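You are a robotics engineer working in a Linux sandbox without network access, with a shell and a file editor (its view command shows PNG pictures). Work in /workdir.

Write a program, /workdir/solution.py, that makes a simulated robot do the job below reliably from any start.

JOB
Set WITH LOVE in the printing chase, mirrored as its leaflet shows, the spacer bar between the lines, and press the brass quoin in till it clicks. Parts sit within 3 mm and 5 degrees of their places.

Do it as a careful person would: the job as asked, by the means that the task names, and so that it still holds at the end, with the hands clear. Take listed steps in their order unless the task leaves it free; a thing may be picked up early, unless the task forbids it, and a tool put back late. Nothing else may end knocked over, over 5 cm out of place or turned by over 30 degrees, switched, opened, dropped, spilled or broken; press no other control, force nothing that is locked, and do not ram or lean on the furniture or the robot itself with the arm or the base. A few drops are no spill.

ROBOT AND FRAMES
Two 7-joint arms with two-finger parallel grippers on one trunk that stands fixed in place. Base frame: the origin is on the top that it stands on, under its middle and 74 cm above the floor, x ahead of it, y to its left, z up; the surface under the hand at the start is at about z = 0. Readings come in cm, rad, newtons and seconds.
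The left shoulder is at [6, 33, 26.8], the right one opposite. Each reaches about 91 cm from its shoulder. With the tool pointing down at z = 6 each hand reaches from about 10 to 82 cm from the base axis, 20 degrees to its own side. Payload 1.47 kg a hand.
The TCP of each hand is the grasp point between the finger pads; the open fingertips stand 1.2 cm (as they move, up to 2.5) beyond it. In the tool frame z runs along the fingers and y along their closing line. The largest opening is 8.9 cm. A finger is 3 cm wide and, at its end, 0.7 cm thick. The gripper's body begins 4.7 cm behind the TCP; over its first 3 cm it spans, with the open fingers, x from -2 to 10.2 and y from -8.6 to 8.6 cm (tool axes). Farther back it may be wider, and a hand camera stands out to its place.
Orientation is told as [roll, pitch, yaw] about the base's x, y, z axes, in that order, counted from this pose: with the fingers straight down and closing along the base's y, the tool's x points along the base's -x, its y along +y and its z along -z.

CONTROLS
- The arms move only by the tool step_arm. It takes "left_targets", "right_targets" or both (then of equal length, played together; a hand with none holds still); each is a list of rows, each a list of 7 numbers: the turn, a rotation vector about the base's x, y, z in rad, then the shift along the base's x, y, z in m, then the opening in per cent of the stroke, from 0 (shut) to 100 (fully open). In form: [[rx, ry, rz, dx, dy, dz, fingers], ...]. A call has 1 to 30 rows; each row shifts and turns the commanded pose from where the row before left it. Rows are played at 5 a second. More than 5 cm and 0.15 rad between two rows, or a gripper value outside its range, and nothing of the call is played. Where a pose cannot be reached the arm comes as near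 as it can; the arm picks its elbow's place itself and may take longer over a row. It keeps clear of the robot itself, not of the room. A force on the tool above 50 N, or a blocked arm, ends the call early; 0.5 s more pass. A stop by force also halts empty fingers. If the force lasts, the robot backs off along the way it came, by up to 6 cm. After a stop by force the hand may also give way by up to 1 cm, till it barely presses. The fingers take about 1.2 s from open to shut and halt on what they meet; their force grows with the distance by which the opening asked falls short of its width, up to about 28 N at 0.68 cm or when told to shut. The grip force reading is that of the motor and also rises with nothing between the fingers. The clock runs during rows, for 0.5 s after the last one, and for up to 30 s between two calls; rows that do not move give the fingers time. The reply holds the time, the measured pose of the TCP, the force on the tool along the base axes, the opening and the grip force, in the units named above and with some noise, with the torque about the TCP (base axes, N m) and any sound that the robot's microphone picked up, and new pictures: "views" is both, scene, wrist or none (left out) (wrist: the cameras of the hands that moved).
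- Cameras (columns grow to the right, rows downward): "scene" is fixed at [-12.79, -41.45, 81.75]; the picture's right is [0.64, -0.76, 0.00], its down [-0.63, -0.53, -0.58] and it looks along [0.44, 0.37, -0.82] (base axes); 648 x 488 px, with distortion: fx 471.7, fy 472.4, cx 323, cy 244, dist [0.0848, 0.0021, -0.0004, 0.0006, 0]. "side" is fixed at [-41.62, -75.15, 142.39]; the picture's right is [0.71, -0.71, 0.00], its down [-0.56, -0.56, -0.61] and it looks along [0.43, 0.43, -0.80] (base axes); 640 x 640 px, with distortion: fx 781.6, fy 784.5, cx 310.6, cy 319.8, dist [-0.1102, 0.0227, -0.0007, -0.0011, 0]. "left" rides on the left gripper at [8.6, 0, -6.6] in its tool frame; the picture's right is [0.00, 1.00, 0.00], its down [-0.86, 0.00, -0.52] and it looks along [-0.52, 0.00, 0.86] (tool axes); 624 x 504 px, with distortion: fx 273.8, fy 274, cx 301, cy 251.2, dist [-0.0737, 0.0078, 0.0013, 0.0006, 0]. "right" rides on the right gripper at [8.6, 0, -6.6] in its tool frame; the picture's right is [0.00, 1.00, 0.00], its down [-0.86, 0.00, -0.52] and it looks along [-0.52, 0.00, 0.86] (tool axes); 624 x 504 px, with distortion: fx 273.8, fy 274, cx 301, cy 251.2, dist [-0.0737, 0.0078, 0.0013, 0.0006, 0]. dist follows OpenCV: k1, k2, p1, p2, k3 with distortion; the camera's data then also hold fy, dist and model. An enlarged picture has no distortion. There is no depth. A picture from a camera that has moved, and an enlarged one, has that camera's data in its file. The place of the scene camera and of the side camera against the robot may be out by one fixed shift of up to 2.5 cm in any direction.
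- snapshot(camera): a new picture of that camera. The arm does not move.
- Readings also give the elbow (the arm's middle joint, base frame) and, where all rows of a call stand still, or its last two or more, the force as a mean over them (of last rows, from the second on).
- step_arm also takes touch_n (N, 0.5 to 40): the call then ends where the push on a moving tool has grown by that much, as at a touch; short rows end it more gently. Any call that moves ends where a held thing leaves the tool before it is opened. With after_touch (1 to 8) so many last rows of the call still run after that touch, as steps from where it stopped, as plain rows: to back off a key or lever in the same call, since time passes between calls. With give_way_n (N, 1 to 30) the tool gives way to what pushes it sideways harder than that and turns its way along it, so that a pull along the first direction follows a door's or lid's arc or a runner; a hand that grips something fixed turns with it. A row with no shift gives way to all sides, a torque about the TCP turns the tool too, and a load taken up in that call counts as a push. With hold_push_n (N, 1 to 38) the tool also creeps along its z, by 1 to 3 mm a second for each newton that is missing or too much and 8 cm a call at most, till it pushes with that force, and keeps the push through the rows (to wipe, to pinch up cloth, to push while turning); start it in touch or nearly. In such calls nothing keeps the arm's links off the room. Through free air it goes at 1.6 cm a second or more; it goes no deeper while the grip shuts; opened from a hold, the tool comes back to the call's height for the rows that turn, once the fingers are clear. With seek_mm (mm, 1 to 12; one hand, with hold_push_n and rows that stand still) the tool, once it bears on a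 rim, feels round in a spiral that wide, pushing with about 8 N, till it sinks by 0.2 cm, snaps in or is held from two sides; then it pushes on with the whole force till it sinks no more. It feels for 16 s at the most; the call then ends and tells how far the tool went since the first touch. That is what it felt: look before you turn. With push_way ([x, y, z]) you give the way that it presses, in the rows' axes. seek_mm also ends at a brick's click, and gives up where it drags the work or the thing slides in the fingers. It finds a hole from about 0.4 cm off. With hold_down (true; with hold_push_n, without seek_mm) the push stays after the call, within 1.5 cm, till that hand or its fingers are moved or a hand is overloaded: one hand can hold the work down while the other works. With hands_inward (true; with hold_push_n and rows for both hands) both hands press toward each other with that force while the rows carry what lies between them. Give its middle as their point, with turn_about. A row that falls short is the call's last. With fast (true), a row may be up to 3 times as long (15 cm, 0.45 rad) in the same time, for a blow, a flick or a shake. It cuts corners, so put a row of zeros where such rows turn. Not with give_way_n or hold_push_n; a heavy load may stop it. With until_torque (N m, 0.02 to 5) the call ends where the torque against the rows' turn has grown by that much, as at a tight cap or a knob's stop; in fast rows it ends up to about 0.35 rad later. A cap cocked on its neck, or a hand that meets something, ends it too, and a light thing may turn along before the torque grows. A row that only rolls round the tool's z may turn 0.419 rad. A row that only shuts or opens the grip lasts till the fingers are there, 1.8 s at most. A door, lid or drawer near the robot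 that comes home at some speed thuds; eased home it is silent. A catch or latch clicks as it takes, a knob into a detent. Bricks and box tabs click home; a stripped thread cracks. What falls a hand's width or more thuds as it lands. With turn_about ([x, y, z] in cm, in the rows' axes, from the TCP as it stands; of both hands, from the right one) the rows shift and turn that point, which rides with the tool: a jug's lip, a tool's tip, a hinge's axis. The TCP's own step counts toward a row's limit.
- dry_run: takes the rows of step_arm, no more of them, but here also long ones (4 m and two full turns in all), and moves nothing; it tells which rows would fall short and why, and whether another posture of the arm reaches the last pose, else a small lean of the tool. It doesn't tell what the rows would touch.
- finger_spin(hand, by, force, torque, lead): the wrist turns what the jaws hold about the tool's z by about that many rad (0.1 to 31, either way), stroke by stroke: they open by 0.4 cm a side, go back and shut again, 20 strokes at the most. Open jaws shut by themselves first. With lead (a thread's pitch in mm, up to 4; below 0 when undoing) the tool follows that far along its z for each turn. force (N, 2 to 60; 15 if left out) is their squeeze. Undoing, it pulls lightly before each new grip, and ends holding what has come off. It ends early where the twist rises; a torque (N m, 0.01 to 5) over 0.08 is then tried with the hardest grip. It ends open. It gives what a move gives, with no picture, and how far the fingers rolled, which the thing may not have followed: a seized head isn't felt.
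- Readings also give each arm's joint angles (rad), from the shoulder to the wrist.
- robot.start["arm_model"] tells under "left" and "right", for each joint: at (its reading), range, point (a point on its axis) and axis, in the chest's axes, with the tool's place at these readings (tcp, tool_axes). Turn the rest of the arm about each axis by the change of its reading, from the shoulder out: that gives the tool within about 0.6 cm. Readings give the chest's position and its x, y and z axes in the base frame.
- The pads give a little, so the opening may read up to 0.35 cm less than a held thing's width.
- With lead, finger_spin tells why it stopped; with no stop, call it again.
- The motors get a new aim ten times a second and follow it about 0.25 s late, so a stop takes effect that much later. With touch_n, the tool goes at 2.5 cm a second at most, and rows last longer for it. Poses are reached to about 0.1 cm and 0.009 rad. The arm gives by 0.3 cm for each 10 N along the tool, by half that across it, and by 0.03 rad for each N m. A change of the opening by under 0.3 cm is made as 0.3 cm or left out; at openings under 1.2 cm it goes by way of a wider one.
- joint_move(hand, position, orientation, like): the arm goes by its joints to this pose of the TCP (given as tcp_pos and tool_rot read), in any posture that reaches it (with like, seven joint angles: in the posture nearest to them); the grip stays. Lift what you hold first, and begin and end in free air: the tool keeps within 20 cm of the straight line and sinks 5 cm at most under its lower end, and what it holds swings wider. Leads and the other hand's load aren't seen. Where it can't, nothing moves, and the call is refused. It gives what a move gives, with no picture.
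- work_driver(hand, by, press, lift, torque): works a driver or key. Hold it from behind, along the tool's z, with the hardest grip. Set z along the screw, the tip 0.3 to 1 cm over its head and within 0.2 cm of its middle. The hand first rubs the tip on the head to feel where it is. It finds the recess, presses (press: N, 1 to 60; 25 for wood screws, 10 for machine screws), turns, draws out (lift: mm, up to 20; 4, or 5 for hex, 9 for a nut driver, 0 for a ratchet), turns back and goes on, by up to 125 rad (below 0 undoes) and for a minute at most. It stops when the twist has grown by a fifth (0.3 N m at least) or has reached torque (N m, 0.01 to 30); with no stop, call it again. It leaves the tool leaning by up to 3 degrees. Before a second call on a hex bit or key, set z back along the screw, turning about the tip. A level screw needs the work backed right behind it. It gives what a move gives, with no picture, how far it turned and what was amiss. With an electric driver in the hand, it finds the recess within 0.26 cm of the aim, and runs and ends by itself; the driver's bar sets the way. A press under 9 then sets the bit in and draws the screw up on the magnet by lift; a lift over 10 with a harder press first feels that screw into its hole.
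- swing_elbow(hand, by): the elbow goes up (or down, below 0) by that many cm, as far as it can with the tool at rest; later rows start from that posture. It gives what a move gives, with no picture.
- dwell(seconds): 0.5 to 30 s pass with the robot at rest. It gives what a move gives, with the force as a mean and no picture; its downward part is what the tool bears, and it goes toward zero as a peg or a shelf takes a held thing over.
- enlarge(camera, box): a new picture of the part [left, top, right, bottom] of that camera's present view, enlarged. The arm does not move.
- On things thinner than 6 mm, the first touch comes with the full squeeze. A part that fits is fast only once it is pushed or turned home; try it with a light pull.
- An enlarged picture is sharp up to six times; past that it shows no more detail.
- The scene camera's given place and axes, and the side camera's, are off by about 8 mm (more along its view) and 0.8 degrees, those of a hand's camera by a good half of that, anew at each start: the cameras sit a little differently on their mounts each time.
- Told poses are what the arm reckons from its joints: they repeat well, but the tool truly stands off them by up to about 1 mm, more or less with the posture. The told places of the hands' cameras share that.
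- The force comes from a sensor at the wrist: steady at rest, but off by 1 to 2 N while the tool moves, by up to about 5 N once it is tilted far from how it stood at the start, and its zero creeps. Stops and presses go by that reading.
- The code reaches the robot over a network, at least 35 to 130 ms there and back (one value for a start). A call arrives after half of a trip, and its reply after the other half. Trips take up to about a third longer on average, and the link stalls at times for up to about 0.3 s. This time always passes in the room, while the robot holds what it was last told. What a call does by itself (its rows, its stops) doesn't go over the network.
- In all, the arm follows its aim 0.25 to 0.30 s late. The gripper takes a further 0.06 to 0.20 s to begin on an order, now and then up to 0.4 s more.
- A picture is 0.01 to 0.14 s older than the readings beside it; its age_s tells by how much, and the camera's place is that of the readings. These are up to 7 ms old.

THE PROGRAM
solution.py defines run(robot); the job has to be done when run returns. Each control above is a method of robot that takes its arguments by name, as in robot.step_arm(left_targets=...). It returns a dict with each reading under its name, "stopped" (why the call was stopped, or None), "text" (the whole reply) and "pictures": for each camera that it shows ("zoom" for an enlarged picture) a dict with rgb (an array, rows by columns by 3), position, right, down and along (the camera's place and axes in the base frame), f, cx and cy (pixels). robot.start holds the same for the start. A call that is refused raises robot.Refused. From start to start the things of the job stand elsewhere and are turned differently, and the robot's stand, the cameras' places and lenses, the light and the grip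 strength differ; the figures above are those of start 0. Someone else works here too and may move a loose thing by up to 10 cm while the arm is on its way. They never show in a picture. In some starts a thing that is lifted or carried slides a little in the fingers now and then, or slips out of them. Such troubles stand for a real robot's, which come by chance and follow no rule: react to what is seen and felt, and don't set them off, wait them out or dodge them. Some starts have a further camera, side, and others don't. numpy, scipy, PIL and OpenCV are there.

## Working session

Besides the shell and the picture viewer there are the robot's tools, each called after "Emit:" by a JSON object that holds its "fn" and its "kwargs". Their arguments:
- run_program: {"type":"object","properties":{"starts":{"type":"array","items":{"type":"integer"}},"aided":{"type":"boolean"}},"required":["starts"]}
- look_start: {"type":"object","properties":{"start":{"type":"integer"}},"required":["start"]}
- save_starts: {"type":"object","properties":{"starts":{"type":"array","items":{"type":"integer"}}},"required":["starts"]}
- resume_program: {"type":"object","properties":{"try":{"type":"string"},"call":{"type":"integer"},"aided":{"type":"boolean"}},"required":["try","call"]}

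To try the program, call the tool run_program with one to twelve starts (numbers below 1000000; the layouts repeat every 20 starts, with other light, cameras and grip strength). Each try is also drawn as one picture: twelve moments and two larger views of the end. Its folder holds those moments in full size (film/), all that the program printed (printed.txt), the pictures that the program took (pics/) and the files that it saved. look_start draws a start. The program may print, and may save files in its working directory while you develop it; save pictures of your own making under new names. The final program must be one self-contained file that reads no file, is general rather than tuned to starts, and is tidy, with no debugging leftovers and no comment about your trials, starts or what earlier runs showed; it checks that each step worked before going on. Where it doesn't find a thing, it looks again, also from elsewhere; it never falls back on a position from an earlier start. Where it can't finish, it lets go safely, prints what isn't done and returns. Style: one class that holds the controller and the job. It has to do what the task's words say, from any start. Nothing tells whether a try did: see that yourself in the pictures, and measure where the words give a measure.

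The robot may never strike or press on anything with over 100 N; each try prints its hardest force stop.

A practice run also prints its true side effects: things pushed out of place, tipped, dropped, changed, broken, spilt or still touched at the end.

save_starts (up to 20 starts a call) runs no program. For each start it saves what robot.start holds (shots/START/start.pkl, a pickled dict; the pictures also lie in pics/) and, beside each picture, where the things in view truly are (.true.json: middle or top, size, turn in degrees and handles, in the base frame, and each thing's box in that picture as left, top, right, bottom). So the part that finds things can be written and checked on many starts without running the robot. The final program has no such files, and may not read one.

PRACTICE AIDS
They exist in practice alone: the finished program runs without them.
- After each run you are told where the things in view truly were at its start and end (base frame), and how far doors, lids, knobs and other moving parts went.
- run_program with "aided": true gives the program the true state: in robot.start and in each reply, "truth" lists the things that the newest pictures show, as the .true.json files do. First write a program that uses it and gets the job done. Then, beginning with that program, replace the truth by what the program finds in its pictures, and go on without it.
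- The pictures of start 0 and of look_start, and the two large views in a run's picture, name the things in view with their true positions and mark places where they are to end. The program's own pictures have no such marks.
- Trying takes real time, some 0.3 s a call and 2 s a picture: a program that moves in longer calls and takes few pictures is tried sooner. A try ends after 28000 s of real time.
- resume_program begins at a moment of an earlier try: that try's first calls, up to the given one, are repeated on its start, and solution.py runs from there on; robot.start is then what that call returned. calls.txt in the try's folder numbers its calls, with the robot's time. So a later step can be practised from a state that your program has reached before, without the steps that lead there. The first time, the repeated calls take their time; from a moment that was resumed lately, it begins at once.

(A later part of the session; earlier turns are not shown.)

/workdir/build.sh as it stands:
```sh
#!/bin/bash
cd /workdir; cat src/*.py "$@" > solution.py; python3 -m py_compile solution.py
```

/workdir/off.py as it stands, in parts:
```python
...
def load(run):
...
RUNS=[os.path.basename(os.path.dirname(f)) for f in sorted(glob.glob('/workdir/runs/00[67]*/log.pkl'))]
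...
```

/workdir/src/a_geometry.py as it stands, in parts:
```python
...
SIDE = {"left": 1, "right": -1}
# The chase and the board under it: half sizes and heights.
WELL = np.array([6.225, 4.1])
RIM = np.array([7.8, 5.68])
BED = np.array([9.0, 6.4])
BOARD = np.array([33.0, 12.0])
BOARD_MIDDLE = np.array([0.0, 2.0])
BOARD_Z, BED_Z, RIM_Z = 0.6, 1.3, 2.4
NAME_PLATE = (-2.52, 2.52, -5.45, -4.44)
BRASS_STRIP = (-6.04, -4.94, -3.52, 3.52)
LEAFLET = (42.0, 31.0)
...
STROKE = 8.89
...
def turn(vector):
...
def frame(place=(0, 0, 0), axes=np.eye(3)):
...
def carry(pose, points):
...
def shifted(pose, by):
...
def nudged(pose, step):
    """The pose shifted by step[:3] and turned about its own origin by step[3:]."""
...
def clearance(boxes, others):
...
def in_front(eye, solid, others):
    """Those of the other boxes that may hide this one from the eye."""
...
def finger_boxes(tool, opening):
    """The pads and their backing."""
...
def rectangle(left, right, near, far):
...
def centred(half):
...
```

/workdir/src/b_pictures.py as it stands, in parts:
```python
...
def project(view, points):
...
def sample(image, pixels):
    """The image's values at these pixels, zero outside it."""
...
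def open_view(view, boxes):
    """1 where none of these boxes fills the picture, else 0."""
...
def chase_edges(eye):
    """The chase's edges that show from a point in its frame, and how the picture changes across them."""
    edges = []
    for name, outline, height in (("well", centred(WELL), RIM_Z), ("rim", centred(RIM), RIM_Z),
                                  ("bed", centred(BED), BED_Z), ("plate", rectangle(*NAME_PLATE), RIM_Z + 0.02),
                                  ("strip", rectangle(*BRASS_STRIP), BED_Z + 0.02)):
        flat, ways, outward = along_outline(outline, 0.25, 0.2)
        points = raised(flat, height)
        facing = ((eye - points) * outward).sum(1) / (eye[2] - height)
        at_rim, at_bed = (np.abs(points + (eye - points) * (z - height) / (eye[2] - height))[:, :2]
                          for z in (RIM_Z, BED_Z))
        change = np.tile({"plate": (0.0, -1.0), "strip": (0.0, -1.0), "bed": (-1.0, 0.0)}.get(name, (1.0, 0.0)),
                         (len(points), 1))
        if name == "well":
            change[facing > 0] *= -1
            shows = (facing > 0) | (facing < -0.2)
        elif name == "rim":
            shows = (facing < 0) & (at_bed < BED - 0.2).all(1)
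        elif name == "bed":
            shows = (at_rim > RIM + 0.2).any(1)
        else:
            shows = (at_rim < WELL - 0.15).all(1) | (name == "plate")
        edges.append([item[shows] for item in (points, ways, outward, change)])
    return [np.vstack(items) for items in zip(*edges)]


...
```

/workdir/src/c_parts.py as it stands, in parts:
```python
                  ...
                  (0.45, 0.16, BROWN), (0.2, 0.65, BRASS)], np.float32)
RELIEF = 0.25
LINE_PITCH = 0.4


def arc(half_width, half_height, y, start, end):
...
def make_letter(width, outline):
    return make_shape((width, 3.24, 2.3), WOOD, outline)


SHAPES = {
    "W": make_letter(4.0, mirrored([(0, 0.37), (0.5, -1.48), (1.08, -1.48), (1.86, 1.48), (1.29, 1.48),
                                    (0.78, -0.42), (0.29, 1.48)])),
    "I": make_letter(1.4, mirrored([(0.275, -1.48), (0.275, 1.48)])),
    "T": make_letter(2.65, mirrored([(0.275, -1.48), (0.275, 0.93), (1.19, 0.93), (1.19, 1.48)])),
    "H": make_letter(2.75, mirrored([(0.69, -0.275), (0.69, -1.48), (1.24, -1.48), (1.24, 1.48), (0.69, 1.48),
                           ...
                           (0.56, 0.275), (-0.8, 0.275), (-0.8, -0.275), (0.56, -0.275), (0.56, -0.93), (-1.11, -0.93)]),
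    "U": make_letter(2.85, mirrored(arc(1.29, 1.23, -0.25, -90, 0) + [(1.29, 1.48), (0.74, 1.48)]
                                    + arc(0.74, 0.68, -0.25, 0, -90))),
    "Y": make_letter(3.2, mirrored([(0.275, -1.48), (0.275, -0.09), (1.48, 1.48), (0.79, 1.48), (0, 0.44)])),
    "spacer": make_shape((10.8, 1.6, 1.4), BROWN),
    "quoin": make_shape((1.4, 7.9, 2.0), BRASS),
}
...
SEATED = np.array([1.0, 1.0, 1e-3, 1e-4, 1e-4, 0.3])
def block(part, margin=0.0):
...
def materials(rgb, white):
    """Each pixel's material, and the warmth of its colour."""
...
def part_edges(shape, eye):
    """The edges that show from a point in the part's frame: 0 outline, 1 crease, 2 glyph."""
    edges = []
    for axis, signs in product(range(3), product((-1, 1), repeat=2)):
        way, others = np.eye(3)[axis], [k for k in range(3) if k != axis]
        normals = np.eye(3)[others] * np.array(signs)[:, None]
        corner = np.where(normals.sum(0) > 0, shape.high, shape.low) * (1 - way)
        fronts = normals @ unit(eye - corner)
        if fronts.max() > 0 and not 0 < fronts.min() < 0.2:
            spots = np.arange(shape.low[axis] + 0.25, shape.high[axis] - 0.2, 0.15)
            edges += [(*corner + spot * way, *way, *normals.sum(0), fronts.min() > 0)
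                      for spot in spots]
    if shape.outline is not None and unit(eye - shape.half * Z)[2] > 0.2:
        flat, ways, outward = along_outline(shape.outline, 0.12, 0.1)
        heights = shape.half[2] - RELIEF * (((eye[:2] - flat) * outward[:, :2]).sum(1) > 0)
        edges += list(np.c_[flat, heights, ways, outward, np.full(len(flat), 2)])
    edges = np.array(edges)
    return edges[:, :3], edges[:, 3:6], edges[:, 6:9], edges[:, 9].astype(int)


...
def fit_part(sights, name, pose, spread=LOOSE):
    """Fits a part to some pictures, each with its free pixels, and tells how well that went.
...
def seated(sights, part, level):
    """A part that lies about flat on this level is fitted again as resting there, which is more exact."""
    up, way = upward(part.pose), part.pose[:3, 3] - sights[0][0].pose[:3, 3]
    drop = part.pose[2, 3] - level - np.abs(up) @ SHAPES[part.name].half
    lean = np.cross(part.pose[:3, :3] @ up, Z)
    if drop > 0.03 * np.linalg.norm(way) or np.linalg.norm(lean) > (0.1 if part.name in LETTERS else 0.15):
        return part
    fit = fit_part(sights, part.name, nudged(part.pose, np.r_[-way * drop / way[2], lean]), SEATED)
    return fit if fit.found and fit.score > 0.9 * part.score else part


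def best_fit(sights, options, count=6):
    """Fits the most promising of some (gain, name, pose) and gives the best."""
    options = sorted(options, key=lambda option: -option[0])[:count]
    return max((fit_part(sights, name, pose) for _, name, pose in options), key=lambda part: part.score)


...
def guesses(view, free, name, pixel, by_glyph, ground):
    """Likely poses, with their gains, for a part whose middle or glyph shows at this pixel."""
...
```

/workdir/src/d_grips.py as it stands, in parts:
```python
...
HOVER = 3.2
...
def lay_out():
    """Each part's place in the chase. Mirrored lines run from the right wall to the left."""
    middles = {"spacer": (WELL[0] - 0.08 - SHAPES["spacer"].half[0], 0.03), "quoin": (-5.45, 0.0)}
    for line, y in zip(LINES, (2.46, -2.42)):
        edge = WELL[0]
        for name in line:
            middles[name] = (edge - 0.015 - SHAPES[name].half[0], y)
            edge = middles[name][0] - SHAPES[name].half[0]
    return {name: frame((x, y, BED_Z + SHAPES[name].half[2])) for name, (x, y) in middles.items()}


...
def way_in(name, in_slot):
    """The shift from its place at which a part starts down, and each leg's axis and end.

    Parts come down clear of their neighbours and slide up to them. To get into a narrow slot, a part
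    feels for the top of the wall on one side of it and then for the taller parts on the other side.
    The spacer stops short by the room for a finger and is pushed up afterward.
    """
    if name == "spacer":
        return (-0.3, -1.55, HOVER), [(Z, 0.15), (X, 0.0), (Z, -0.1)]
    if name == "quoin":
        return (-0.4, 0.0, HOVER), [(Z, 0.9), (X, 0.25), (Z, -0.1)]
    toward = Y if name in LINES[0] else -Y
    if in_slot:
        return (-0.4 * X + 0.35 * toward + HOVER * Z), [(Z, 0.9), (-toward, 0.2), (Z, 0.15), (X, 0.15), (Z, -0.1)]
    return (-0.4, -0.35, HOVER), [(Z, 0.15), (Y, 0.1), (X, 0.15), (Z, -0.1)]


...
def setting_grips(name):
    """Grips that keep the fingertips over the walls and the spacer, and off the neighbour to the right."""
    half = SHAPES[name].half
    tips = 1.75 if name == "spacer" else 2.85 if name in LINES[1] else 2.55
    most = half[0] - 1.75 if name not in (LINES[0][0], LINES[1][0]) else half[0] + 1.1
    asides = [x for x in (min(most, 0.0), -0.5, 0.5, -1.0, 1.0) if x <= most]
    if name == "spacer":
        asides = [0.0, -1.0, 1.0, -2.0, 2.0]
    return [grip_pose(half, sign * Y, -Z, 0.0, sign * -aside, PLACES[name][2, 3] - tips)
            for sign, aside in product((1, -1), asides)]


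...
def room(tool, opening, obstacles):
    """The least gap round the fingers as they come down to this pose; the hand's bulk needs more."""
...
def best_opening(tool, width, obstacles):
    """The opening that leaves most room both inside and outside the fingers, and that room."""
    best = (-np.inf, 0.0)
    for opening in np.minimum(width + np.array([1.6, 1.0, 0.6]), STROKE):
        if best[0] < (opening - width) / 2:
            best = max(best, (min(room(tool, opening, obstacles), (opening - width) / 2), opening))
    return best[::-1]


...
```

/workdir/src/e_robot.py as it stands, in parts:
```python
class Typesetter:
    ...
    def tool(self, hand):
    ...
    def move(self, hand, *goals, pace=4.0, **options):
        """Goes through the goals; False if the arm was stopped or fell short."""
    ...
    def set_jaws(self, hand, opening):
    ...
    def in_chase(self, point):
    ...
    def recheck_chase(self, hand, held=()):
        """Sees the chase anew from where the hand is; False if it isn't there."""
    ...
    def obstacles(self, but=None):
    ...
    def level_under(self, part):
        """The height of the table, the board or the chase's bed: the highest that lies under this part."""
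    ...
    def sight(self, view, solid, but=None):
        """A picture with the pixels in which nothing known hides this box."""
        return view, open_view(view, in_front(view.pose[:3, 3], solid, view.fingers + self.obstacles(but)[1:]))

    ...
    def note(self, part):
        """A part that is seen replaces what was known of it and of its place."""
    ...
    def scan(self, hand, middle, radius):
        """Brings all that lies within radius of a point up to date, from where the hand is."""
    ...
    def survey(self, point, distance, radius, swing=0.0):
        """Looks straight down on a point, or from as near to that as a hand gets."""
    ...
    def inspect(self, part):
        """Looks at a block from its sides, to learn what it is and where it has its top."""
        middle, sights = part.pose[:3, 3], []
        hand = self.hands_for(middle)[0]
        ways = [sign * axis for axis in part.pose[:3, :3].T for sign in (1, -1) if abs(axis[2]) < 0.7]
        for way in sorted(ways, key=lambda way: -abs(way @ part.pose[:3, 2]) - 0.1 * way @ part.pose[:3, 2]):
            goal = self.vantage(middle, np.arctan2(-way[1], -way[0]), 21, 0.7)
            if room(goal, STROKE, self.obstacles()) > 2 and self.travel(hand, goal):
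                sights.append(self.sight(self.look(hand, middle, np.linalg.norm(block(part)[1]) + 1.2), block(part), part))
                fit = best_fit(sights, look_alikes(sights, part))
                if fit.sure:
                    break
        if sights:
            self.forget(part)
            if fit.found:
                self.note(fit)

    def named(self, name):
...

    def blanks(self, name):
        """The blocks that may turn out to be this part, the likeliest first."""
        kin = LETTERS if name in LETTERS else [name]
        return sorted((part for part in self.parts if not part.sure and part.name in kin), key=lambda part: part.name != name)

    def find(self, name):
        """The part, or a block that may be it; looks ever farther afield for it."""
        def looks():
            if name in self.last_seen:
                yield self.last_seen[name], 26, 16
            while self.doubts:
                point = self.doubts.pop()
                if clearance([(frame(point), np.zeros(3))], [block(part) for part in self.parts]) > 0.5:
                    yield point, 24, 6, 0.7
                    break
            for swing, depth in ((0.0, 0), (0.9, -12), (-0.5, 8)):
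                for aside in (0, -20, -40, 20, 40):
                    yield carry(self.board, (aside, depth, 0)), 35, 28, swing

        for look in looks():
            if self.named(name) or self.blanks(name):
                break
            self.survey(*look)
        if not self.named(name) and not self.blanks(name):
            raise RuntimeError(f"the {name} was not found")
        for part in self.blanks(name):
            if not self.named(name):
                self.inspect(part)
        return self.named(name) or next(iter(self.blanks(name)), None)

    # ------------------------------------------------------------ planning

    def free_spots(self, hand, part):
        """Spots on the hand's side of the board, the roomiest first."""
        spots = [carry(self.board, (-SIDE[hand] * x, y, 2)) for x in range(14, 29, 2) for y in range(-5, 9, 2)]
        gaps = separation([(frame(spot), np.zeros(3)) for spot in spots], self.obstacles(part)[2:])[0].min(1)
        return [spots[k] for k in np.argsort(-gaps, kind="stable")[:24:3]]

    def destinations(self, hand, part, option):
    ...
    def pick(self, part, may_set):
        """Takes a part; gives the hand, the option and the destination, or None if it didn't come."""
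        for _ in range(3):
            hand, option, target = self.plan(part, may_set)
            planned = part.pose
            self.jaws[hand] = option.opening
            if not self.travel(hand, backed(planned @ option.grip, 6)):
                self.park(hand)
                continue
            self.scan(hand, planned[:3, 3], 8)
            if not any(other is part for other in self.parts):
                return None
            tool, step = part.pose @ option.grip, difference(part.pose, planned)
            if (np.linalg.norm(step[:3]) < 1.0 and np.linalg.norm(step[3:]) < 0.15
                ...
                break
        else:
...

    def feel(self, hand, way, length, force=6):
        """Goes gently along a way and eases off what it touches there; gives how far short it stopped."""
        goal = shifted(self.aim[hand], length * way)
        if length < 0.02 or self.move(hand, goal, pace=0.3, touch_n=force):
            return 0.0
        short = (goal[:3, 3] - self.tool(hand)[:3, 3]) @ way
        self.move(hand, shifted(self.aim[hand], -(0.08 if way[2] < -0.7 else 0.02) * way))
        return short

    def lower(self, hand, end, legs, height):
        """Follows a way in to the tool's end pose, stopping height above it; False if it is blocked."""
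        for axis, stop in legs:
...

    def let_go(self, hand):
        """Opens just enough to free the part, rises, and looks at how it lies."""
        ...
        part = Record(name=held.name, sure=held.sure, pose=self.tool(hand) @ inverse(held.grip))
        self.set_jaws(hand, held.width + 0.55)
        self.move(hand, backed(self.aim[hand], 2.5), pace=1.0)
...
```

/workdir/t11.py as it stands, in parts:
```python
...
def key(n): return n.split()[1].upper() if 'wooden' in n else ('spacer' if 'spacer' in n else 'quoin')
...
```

View /workdir/runs/010_start7/steps.png

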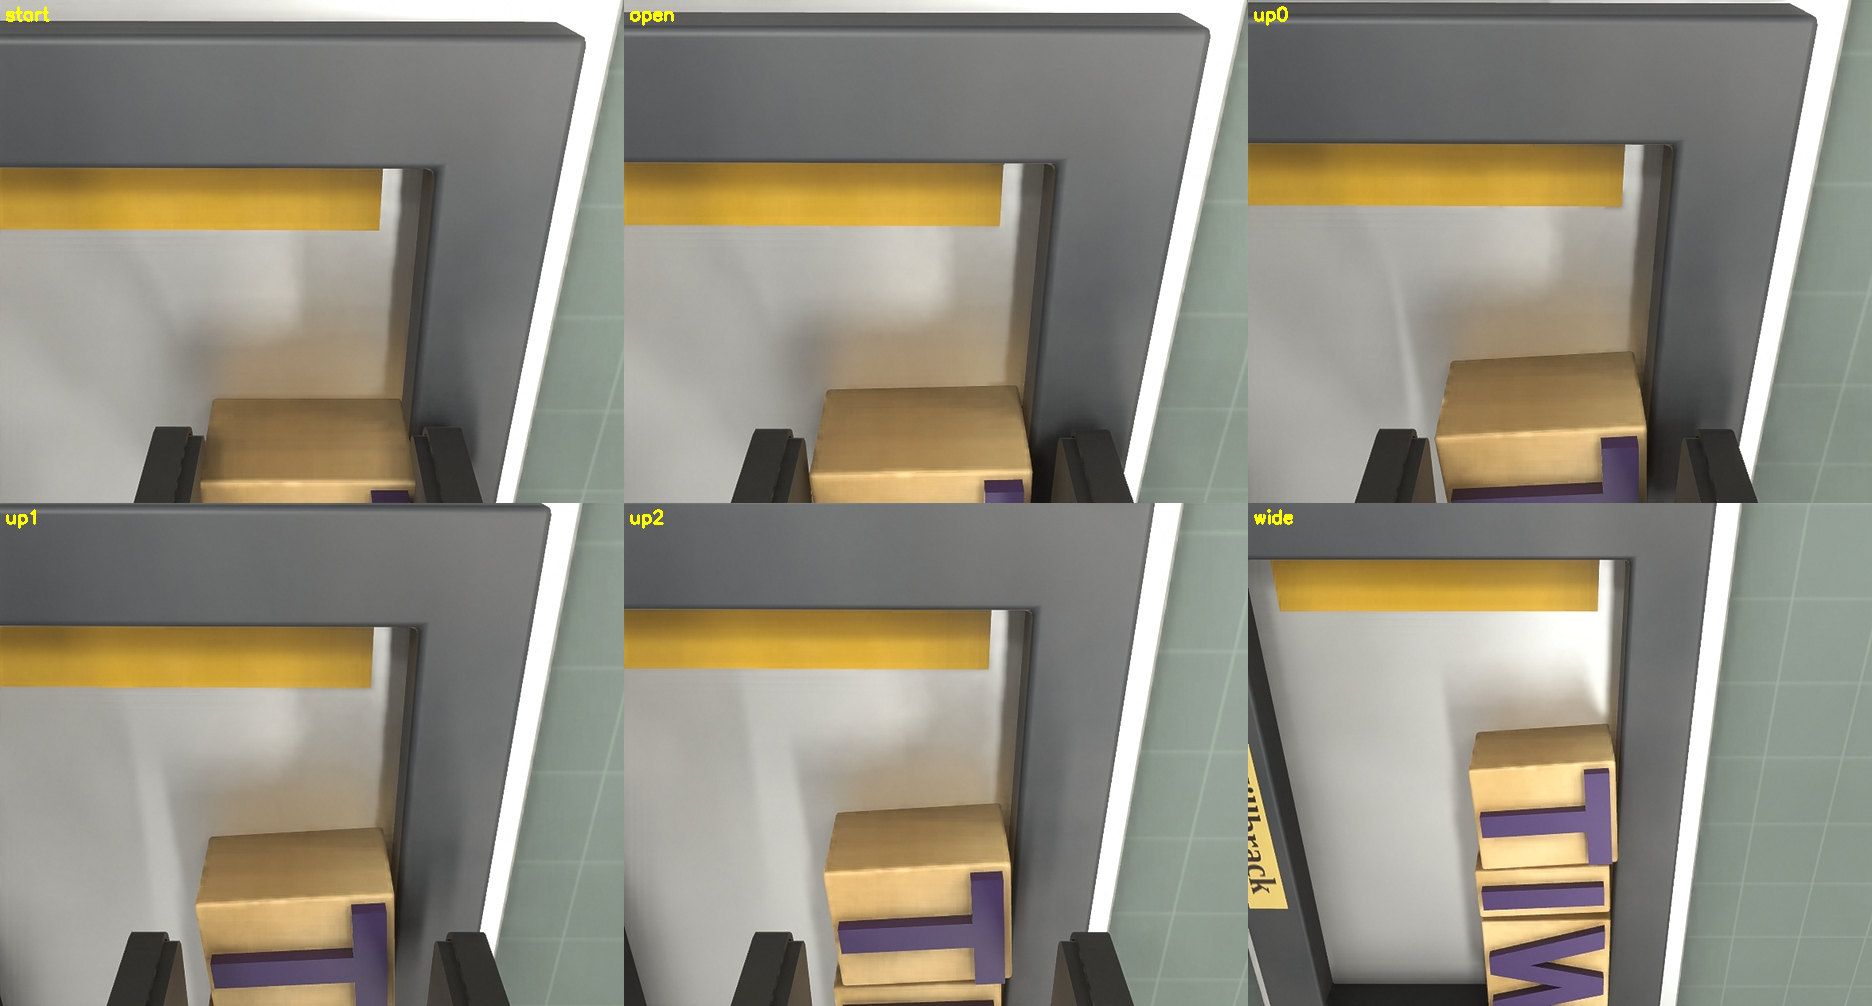

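```bash
cd /workdir && python3 - <<'EOF'
p='src/a_geometry.py'; s=open(p).read()
s=s.replace("WELL = np.array([6.225, 4.1])","WELL = np.array([6.225, 4.09])").replace("[7.8, 5.68]","[7.79, 5.65]").replace("[9.0, 6.4]","[9.0, 6.38]")
s=s.replace("0.6, 1.3, 2.4","0.6, 1.3, 2.35").replace("(-2.52, 2.52, -5.45, -4.44)","(-2.52, 2.52, -5.43, -4.41)").replace("(-6.04, -4.94, -3.52, 3.52)","(-6.03, -4.93, -3.51, 3.51)")
open(p,'w').write(s)
p='src/b_pictures.py'; s=open(p).read()
s=s.replace('("bed", centred(BED), BED_Z), ("plate", rectangle(*NAME_PLATE), RIM_Z + 0.02)','("bed", centred(BED), BED_Z - 0.04), ("plate", rectangle(*NAME_PLATE), RIM_Z + 0.05)').replace("BED_Z + 0.02)","BED_Z + 0.01)")
open(p,'w').write(s)
p='src/c_parts.py'; s=open(p).read()
s=s.replace("(width, 3.24, 2.3)","(width, 3.23, 2.33)").replace("1.48","1.465").replace("(1.465, 1.465), (0.79","(1.46, 1.465), (0.79").replace("0.93","0.92")
s=s.replace("corner + spot * way,","corner + spot * way - BEVEL * normals.sum(0),").replace("RELIEF = 0.25\n","RELIEF = 0.25\nBEVEL = 0.012\n")
for a,b in (("W",4.02),("I",1.41),("T",2.66),("H",2.77),("L",2.31),("O",3.06),("V",2.97),("E",2.52),("U",2.87),("Y",3.19)):
    import re
    s=re.sub(r'"%s": make_letter\([\d.]+'%a,'"%s": make_letter(%.2f'%(a,b),s)
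s=s.replace("(10.8, 1.6, 1.4)","(10.82, 1.6, 1.4)").replace("(1.4, 7.9, 2.0)","(1.36, 7.86, 2.0)")
s=s.replace("arc(1.29, 1.23,","arc(1.29, 1.215,").replace("arc(0.74, 0.68,","arc(0.73, 0.655,")
old=s[s.index('    if drop > 0.03'):s.index('def best_fit')]
s=s.replace(old,'''    if drop > 0.03 * np.linalg.norm(way) or np.linalg.norm(lean) > 0.3:
        return part
    fit = fit_part(sights, part.name, nudged(part.pose, np.r_[-way * drop / way[2], lean]), SEATED)
    as_good = fit.score > 0.9 * part.score if np.linalg.norm(lean) < 0.08 else fit.match > 0.9 * part.match
    return fit if fit.found and as_good else part


''')
open(p,'w').write(s)

p='src/d_grips.py'; s=open(p).read()
s=s.replace("half[0] - 1.75 if","half[0] - 1.85 if")
s=s.replace('''        return (-0.3, -1.55, HOVER), [(Z, 0.15), (X, 0.0), (Z, -0.1)]''','''        return (-0.3, -1.9, HOVER), [(Z, 0.15), (X, 0.0), (Y, -1.6), (Z, -0.1)]''')
s=s.replace('''    best = (-np.inf, 0.0)
    for opening in np.minimum(width + np.array([1.6, 1.0, 0.6]), STROKE):
        if best[0] < (opening - width) / 2:
            best = max(best, (min(room(tool, opening, obstacles), (opening - width) / 2), opening))
    return best[::-1]
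''','''    best = (-np.inf, 0.0)
    for opening in np.minimum(width + np.array([1.6, 1.0, 0.6]), STROKE):
        if best[0] < (opening - width) / 2:
            best = max(best, (min(room(tool, opening, obstacles), (opening - width) / 2), opening))
    return best[1], min(best[0], clearance(finger_boxes(tool, width - 0.2), obstacles))
''').replace('"""The opening that leaves most room both inside and outside the fingers, and that room."""','"""The opening that leaves most room on both sides of the fingers, and the least room, open or shut."""')
s=s.replace("edge - 0.015 - ","edge - 0.01 - ").replace("(2.46, -2.42)","(2.46, -2.41)")
open(p,'w').write(s)

p='src/e_robot.py'; s=open(p).read()
old=s[s.index('    def feel('):s.index('    def let_go')]
s=s.replace(old,'''    def feel(self, hand, way, length, force=6):
        """Goes gently along a way till it touches, then takes the load off; gives how far short it stopped."""
        goal = shifted(self.aim[hand], max(length, 0.0) * way)
        self.move(hand, goal, pace=0.3, touch_n=force)
        short = (goal[:3, 3] - self.tool(hand)[:3, 3]) @ way
        if short > 0.04:
            past = (self.aim[hand][:3, 3] - self.tool(hand)[:3, 3]) @ way
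            self.move(hand, shifted(self.aim[hand], -(past + (0.08 if way[2] < -0.7 else 0.02)) * way))
        return short

'''+old[old.index('    def lower('):])
s=s.replace('''        return view, open_view(view, in_front(view.pose[:3, 3], solid, view.fingers + self.obstacles(but)[1:]))''','''        hiders = [(pose, half + 0.05) for pose, half in self.obstacles(but)[1:]]
        return view, open_view(view, in_front(view.pose[:3, 3], solid, view.fingers + hiders))''')
s=s.replace('''            if fit.found:
                self.note(fit)
''','''            if fit.found:
                self.note(seated(sights, fit, self.level_under(fit)))
''')
old=s[s.index('    def blanks('):s.index('    # ------------------------------------------------------------ planning')]
s=s.replace(old,'''    def blanks(self, name):
        """The blocks that may turn out to be this part, the likeliest first."""
        unlike = {other: np.abs(SHAPES[other].half - SHAPES[name].half).max() for other in SHAPES}
        return sorted((part for part in self.parts if not part.sure and unlike[part.name] < 0.35), key=lambda part: unlike[part.name])

    def search_spots(self):
        """Where to look for a part: at what is unexplained, then over all the table, from several sides."""
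        for point in [self.doubts.pop() for _ in self.doubts[:4]]:
            if clearance([(frame(point), np.zeros(3))], [block(part) for part in self.parts]) > 0.5:
                yield point, 24, 6, 0.7
        for swing, depth in ((0.0, 0), (0.9, -12), (-0.5, 8)):
            for aside in (0, -20, -40, 20, 40):
                yield carry(self.board, (aside, depth, 0)), 35, 28, swing

    def find(self, name):
        """The part, or a block that may be it."""
        if not self.named(name) and name in self.last_seen:
            self.survey(self.last_seen.pop(name), 26, 16)
        spots = self.search_spots()
        while not self.named(name) and not self.blanks(name):
            spot = next(spots, None)
            if spot is None:
                raise RuntimeError(f"the {name} was not found")
            self.survey(*spot)
        for part in self.blanks(name):
            if not self.named(name):
                self.inspect(part)
        return self.named(name) or next(iter(self.blanks(name)), None)

''')
s=s.replace('''            self.scan(hand, planned[:3, 3], 8)
''','''            if self.in_chase(planned[:3, 3]):
                self.recheck_chase(hand)
            self.scan(hand, planned[:3, 3], 8)
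''')
s=s.replace("self.set_jaws(hand, held.width + 0.55)","self.set_jaws(hand, held.width + 0.5)")
open(p,'w').write(s)
EOF
cat > t13.py <<'EOF'
import sys
exec(open('t11.py').read().split("def old")[0])
for r in RUNS:
    L,tr=load(r)
    ch=tr['iron printing chase']['centre']; chase=frame([ch[0],ch[1],0],turn(-np.pi/2*Z)); white={}
    for hand in SIDE:
        v=[v for v in L if v.by[0]=='run' and v.point is None and v.hand==hand][0]
        g=np.stack(np.meshgrid(np.arange(-30,30,.5),np.arange(-9,13,.5),[.6]),-1).reshape(-1,3); g=g[(np.abs(g[:,:2])>BED+1).any(1)]
        px=project(v,carry(chase,g)); white[hand]=np.median(sample(np.float32(v.rgb),px)[sample(open_view(v,[]),px)>.99],0)
    for v in L:
        if hasattr(v,'truth') and 0<v.truth['tilt']<20:
            t=v.truth; k=key(t['name']); v.labels,v.warmth=materials(v.rgb,white[v.hand]); sights=[(v,open_view(v,[]))]
            f=best_fit(sights,guesses(*sights[0],k,project(v,np.array(t['centre'])),False,.3)+guesses(*sights[0],k,project(v,np.array(t['centre'])+Z),True,.3))
            g=seated(sights,f,.6)
            print(r[4:],k,t['tilt'],'fit %.0f'%np.degrees(np.arccos(abs(f.pose[2,2]))),f.match,'SEATED %d'%g.match if g is not f else '',end='; ')
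EOF
python3 t13.py; echo; python3 replay.py 009_start142 $(seq -s, 86 130) | cut -c1-150
```

```text
start4 O 13 fit 13 184 ; start4 E 11 fit 11 204 ; start4 O 13 fit 4 73 ; start4 T 12 fit 86 42 ; start4 T 12 fit 12 203 ; start100 O 15 fit 14 189 ; start100 L 19 fit 19 159 ; start100 O 15 fit 14 159 ; start100 L 19 fit 19 168 ; start121 O 12 fit 12 159 ; start121 V 18 fit 18 210 ; start121 E 16 fit 16 152 ; start121 O 12 fit 12 174 ; start121 E 16 fit 16 193 ; start121 V 18 fit 18 194 ; start142 E 15 fit 14 200 ; start228 E 14 fit 14 226 ; start228 E 14 fit 14 230 ; start228 T 14 fit 14 165 ; start252 T 19 fit 19 183 ; start252 E 17 fit 17 210 ; start252 T 19 fit 19 197 ; start252 E 17 fit 17 216 ; start274 W 13 fit 13 259 ; start274 W 13 fit 13 271 ; start274 L 14 fit 13 158 ; start295 V 16 fit 16 198 ; start295 W 11 fit 11 270 ; start295 V 16 fit 16 198 ; start316 O 13 fit 13 157 ; start316 O 13 fit 13 183 ; start339 H 15 fit 15 183 ; start339 O 12 fit 12 158 ; start339 H 15 fit 16 197 ; start339 V 14 fit 13 223 ; 
86 held H [0.507 0.027 2.465] [ 0.183  0.081 -0.068 -0.171  0.459 -0.067] ok sc14.1 m152 sh1.00 | ok sc14.0 m150 sh1.00
89 T [-0.05  -0.002  0.005  0.151 -0.063  0.241] ok sc10.9 m118 sh0.95 | ok sc10.8 m113 sh0.83
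90 H [-0.057  0.005 -0.004  0.15  -0.181 -0.077] ok sc10.8 m101 sh0.66 | ok sc11.3 m101 sh0.67
92 W [-0.045  0.012  0.02   0.15  -0.181 -0.088] ok sc18.9 m217 sh1.00 | ok sc19.4 m198 sh1.00
93 I [-0.055 -0.007  0.011  0.15  -0.181  0.027] ok sc5.4 m65 sh0.72 | ok sc5.4 m65 sh0.72
94 T [-0.249 -0.002  0.126 -0.001 12.027  0.652] ok sc10.1 m113 sh0.87 | ok sc10.2 m95 sh0.76
95 H [-0.083  0.015 -0.004  0.15  -0.181 -0.125] ok sc10.6 m103 sh0.64 | ok sc10.9 m107 sh0.64
97 held H [0.067 0.014 2.687] [ 0.067  0.014 -0.115 -0.074  0.159  0.076] ok sc6.0 m147 sh1.00 | NO sc10.4 m64 sh1.00
98 held H [0.093 0.018 2.698] [ 0.09   0.004 -0.05  -0.046 -0.546  0.058] ok sc6.4 m141 sh1.00 | ok sc10.5 m62 sh1.00
99 H [25.887 20.922  1.765] ok sc12.3 m151 sh1.00 | ok sc12.6 m162 sh1.00
102 H [25.894 20.931  1.765] ok sc9.9 m117 sh0.60 | ok sc10.0 m117 sh0.60
103 T [25.886 18.152  1.765] ok sc13.5 m163 sh1.00 | ok sc13.8 m162 sh1.00
105 held T [-0.471 -0.023  2.411] [-0.046 -0.023 -0.141  0.119 -0.463  0.038] ok sc13.1 m153 sh1.00 | ok sc13.1 m153 sh1.00
106 held T [-0.445 -0.007  2.436] [-0.029  0.011 -0.012  0.027  0.032  0.01 ] ok sc13.2 m146 sh1.00 | ok sc13.2 m146 sh1.00
109 I [-0.031 -0.063  0.016  0.224 -0.255  0.023] ok sc4.5 m64 sh0.58 | ok sc4.8 m64 sh0.58
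110 T [-0.162 -0.003  0.129  0.573  9.86   0.397] ok sc9.5 m114 sh0.74 | ok sc9.1 m97 sh0.68
112 W [ 0.008 -0.032  0.028  0.224 -0.255 -0.108] ok sc18.3 m198 sh0.94 | ok sc18.4 m198 sh0.95
113 I [ 0.008 -0.082  0.016  0.224 -0.255 -0.021] ok sc4.8 m65 sh0.50 | ok sc5.2 m66 sh0.51
114 T [-0.128 -0.019  0.062  0.336  7.906  0.586] ok sc9.6 m114 sh0.67 | ok sc9.3 m100 sh0.61
117 held T [-0.92  -0.035  2.491] [ 0.08  -0.035 -0.061  0.244  7.11   0.248] ok sc13.3 m148 sh1.00 | ok sc13.3 m149 sh1.00
118 held T [-0.896 -0.055  2.483] [-0.049 -0.029 -0.052  0.134 -0.146  0.084] ok sc13.2 m148 sh1.00 | ok sc13.2 m148 sh1.00
121 I [-0.027 -0.058  0.013  0.175 -0.228  0.071] ok sc5.1 m64 sh0.57 | ok sc5.1 m64 sh0.56
122 T [-0.153  0.     0.063  0.008  7.857  0.546] ok sc9.6 m115 sh0.70 | ok sc9.5 m99 sh0.64
124 W [-0.056 -0.007  0.024  0.175 -0.228 -0.106] ok sc18.7 m203 sh0.97 | ok sc18.8 m203 sh0.97
125 I [-0.054 -0.062  0.013  0.175 -0.228  0.044] ok sc5.1 m65 sh0.51 | ok sc5.0 m65 sh0.51
126 T [-0.066  0.001  0.005  0.174 -0.207  0.109] ok sc9.3 m111 sh0.67 | ok sc9.3 m100 sh0.62
129 held T [-0.98  -0.044  2.464] [ 0.02  -0.044 -0.088  0.072  6.289 -0.027] ok sc13.3 m147 sh1.00 | ok sc13.2 m149 sh1.00
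130 held T [-0.969  0.004  2.493] [-0.064  0.045 -0.02  -0.001  0.086 -0.014] ok sc13.2 m149 sh1.00 | ok sc13.2 m149 sh1.00
```

```bash
cd /workdir && sed -i "s/fit.match > 0.9 \* part.match/fit.match > 0.7 * part.match/" src/c_parts.py && sed -i "s/            g=seated(sights,f,.6)/            _f=fit_part; R=[]\n            def fit_part(*a): R.append(_f(*a)); return R[-1]\n            g=seated(sights,f,.6); fit_part=_f/; s/print(r\[4:\].*/print(t['tilt'],'%.2f'%(R[0].match\/f.match) if R else '-','SEATED' if g is not f else '',end='; ')/" t13.py && python3 t13.py
```

```text
13 0.26 ; 11 0.46 ; 13 0.96 ; 12 0.76 ; 12 0.41 ; 15 0.30 ; 19 - ; 15 0.26 ; 19 - ; 12 0.46 ; 18 - ; 16 0.28 ; 12 0.29 ; 16 0.36 ; 18 - ; 15 0.33 ; 14 0.31 ; 14 0.35 ; 14 0.46 ; 19 - ; 17 0.54 ; 19 - ; 17 0.49 ; 13 0.35 ; 13 0.32 ; 14 0.54 ; 16 0.32 ; 11 0.60 ; 16 0.40 ; 13 0.41 ; 13 0.30 ; 15 0.38 ; 12 0.41 ; 15 0.28 ; 14 0.47 ; 
```

```bash
cd /workdir && ./build.sh devlog.py
```

```text
(no output)
```

Emit:
{"fn": "run_program", "kwargs": {"starts": [142,4,7,16], "aided": true}}

```text
start 142: the program ran to its end; ended at 885 s after 790 calls; force stops 0; side effects: none; picture: runs/011_start142/film.png
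truly, at the start (base frame, cm): wooden w letter middle [26.0, 27.0, 1.8], turned -51.0 degrees; wooden i letter middle [36.5, -9.6, 1.8], turned 102.0 degrees; wooden t letter middle [20.0, -12.5, 1.8], turned -86.0 degrees; wooden h letter middle [29.1, 35.8, 1.8], turned 45.0 degrees; wooden l letter middle [17.8, -28.4, 1.8], turned -22.0 degrees; wooden o letter middle [15.8, 17.6, 1.8], turned 140.0 degrees; wooden v letter middle [26.9, -26.2, 1.8], turned 100.0 degrees; wooden e letter middle [39.8, 13.9, 1.6], turned -105.0 degrees; brown spacer bar middle [35.0, -19.0, 1.3], turned -90.0 degrees; brass spring quoin middle [35.0, 25.0, 1.6], turned 0.0 degrees; greeting leaflet middle [53.9, -3.5, 13.3], turned -92.0 degrees; type project board middle [27.0, 3.0, 0.3], turned -90.0 degrees; wooden u letter middle [20.0, -19.3, 1.8], turned -88.0 degrees; iron printing chase middle [25.0, 3.0, 1.5], turned -90.0 degrees
truly, at the end (base frame, cm): wooden w letter middle [27.4, -0.7, 2.5], turned -90.0 degrees; wooden i letter middle [27.4, 2.0, 2.5], turned 90.0 degrees; wooden t letter middle [27.4, 4.0, 2.5], turned -90.0 degrees; wooden h letter middle [27.4, 7.1, 2.5], turned -90.0 degrees; wooden o letter middle [22.5, 1.1, 2.5], turned -90.0 degrees; wooden v letter middle [22.6, 4.2, 2.5], turned -90.0 degrees; wooden e letter middle [22.6, 7.7, 2.5], turned -92.0 degrees; brown spacer bar middle [25.0, 2.7, 2.0], turned -90.0 degrees; brass spring quoin middle [31.9, 22.9, 1.6], turned 90.0 degrees; tea towel middle [34.5, -68.6, 1.6], its own corners [[32.0, -61.3, 0.1], [21.7, -70.9, 0.1], [46.2, -73.9, 0.4], [39.3, -57.0, 0.2]], 28% lying open; sealed card blank case middle [54.0, 76.0, 4.7], turned -93.0 degrees; wooden y letter middle [20.0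, 32.1, 1.8], turned -89.0 degrees; wooden u letter middle [20.0, -19.3, 1.8], turned -88.0 degrees

start 4: the program ran to its end; ended at 530 s after 421 calls; force stops 0; side effects: none; picture: runs/011_start4/film.png
truly, at the start (base frame, cm): wooden w letter middle [33.8, 28.2, 1.8], turned -57.0 degrees; wooden i letter middle [47.9, 3.8, 1.2], turned 136.0 degrees; wooden t letter middle [45.2, -21.6, 1.5], turned 137.0 degrees; wooden h letter middle [38.7, 40.9, 1.2], turned 63.0 degrees; wooden l letter middle [13.8, -24.5, 1.2], turned 107.0 degrees; wooden o letter middle [18.8, 21.8, 1.5], turned -171.0 degrees; wooden v letter middle [22.8, -9.9, 1.8], turned 1.0 degrees; wooden e letter middle [45.8, 11.2, 1.5], turned -59.0 degrees; brown spacer bar middle [40.0, -19.0, 1.3], turned -90.0 degrees; brass spring quoin middle [41.7, 24.0, 1.3], turned -167.0 degrees; greeting leaflet middle [61.5, -0.1, 13.3], turned -90.0 degrees; type project board middle [32.0, 3.0, 0.3], turned -90.0 degrees; iron printing chase middle [30.0, 3.0, 1.5], turned -90.0 degrees; wooden u letter middle [25.0, -19.3, 1.8], turned -88.0 degrees; wooden y letter middle [25.0, 32.1, 1.8], turned -89.0 degrees
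truly, at the end (base frame, cm): wooden w letter middle [32.5, -1.2, 2.5], turned -90.0 degrees; wooden i letter middle [32.5, 1.5, 2.5], turned 90.0 degrees; wooden t letter middle [32.5, 3.6, 2.5], turned -90.0 degrees; wooden h letter middle [32.5, 6.3, 2.5], turned -90.0 degrees; wooden l letter middle [27.7, -2.0, 2.5], turned -90.0 degrees; wooden o letter middle [27.6, 0.7, 2.5], turned 90.0 degrees; wooden v letter middle [22.8, -9.9, 1.8], turned 1.0 degrees; wooden e letter middle [45.8, 11.1, 1.5], turned -59.0 degrees; brown spacer bar middle [30.1, 2.3, 2.0], turned -90.0 degrees; brass spring quoin middle [41.7, 24.0, 1.3], turned -167.0 degrees; tea towel middle [39.5, -68.6, 1.6], its own corners [[37.0, -61.3, 0.1], [26.7, -70.9, 0.1], [51.2, -73.9, 0.4], [44.3, -57.0, 0.2]], 28% lying open; wooden y letter middle [25.0, 32.1, 1.8], turned -89.0 degrees; wooden u letter middle [25.0, -19.3, 1.8], turned -88.0 degrees

start 7: the program ran to its end; ended at 841 s after 620 calls; force stops 0; side effects: none; picture: runs/011_start7/film.png
truly, at the start (base frame, cm): wooden w letter middle [33.6, 34.5, 1.8], turned 115.0 degrees; wooden i letter middle [45.8, -15.0, 1.2], turned -64.0 degrees; wooden t letter middle [28.5, -34.0, 1.2], turned -53.0 degrees; wooden h letter middle [23.4, 23.9, 1.8], turned -163.0 degrees; wooden l letter middle [11.9, -21.2, 1.2], turned 150.0 degrees; wooden o letter middle [16.7, 7.7, 1.2], turned -117.0 degrees; wooden v letter middle [33.2, -25.0, 1.8], turned 4.0 degrees; wooden e letter middle [46.3, 16.6, 1.3], turned -3.0 degrees; brown spacer bar middle [40.0, -19.0, 1.3], turned -90.0 degrees; brass spring quoin middle [40.0, 25.0, 1.6], turned 0.0 degrees; greeting leaflet middle [59.2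, 0.6, 13.3], turned -89.0 degrees; iron printing chase middle [30.0, 3.0, 1.5], turned -90.0 degrees; type project board middle [32.0, 3.0, 0.3], turned -90.0 degrees; wooden u letter middle [25.0, -19.3, 1.8], turned -88.0 degrees; tea towel middle [39.5, -68.6, 1.6], its own corners [[37.0, -61.3, 0.1], [26.7, -70.9, 0.1], [51.2, -73.9, 0.4], [44.3, -57.1, 0.2]], 28% lying open; wooden y letter middle [25.0, 32.1, 1.8], turned -89.0 degrees
truly, at the end (base frame, cm): wooden w letter middle [32.4, -0.7, 2.5], turned -90.0 degrees; wooden i letter middle [32.4, 2.1, 2.5], turned -90.0 degrees; wooden t letter middle [32.4, 4.1, 2.5], turned -90.0 degrees; wooden h letter middle [32.4, 7.8, 2.5], turned 90.0 degrees; wooden l letter middle [27.6, -1.5, 2.5], turned -90.0 degrees; wooden o letter middle [27.6, 1.2, 2.5], turned -90.0 degrees; wooden v letter middle [27.6, 4.3, 2.5], turned -90.0 degrees; wooden e letter middle [27.6, 8.4, 2.5], turned -90.0 degrees; brown spacer bar middle [30.0, 2.8, 2.0], turned -90.0 degrees; brass spring quoin middle [33.6, 23.8, 1.6], turned 103.0 degrees; tea towel middle [39.5, -68.6, 1.6], its own corners [[37.0, -61.3, 0.1], [26.7, -70.9, 0.1], [51.2, -73.9, 0.4], [44.3, -57.1, 0.2]], 28% lying open; wooden y letter middle [25.0, 32.1, 1.8], turned -89.0 degrees; sealed card blank case middle [59.0, 76.0, 4.7], turned -93.0 degrees; wooden u letter middle [25.0, -19.3, 1.8], turned -88.0 degrees

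start 16: the program ran to its end; ended at 579 s after 465 calls; force stops 0; side effects: none; picture: runs/011_start16/film.png
truly, at the start (base frame, cm): wooden w letter middle [31.0, 39.3, 1.8], turned -75.0 degrees; wooden i letter middle [31.0, -11.0, 1.8], turned -161.0 degrees; wooden t letter middle [24.0, -20.2, 1.8], turned 79.0 degrees; wooden h letter middle [19.0, 29.0, 1.8], turned 90.0 degrees; wooden l letter middle [3.9, -21.8, 1.2], turned -67.0 degrees; wooden o letter middle [13.8, 11.9, 1.5], turned -83.0 degrees; wooden v letter middle [25.0, -15.4, 1.8], turned -176.0 degrees; wooden e letter middle [35.4, 4.1, 1.8], turned -113.0 degrees; brown spacer bar middle [35.0, -14.0, 1.3], turned -90.0 degrees; brass spring quoin middle [35.0, 30.0, 1.6], turned 0.0 degrees; greeting leaflet middle [53.0, 14.6, 13.3], turned -87.0 degrees; iron printing chase middle [25.0, 8.0, 1.5], turned -90.0 degrees; type project board middle [27.0, 8.0, 0.3], turned -90.0 degrees; wooden u letter middle [20.0, -14.3, 1.8], turned -88.0 degrees; wooden y letter middle [20.0, 37.1, 1.8], turned -89.0 degrees
truly, at the end (base frame, cm): wooden w letter middle [27.5, 3.8, 2.5], turned -90.0 degrees; wooden i letter middle [27.5, 6.5, 2.5], turned 90.0 degrees; wooden t letter middle [27.5, 8.6, 2.5], turned -90.0 degrees; wooden h letter middle [27.5, 11.3, 2.5], turned -90.0 degrees; wooden l letter middle [32.0, -8.0, 1.8], turned -90.0 degrees; wooden o letter middle [13.8, 11.9, 1.5], turned -84.0 degrees; wooden v letter middle [25.0, -15.4, 1.8], turned -176.0 degrees; wooden e letter middle [35.4, 4.1, 1.8], turned -113.0 degrees; brown spacer bar middle [25.1, 7.2, 2.0], turned -90.0 degrees; brass spring quoin middle [35.0, 30.0, 1.6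], turned 0.0 degrees; tea towel middle [34.5, -63.6, 1.6], its own corners [[32.0, -56.3, 0.1], [21.7, -65.9, 0.1], [46.2, -68.9, 0.4], [39.3, -52.0, 0.2]], 28% lying open; wooden y letter middle [20.0, 37.1, 1.8], turned -89.0 degrees; sealed card blank case middle [54.0, 81.0, 4.7], turned -93.0 degrees
```

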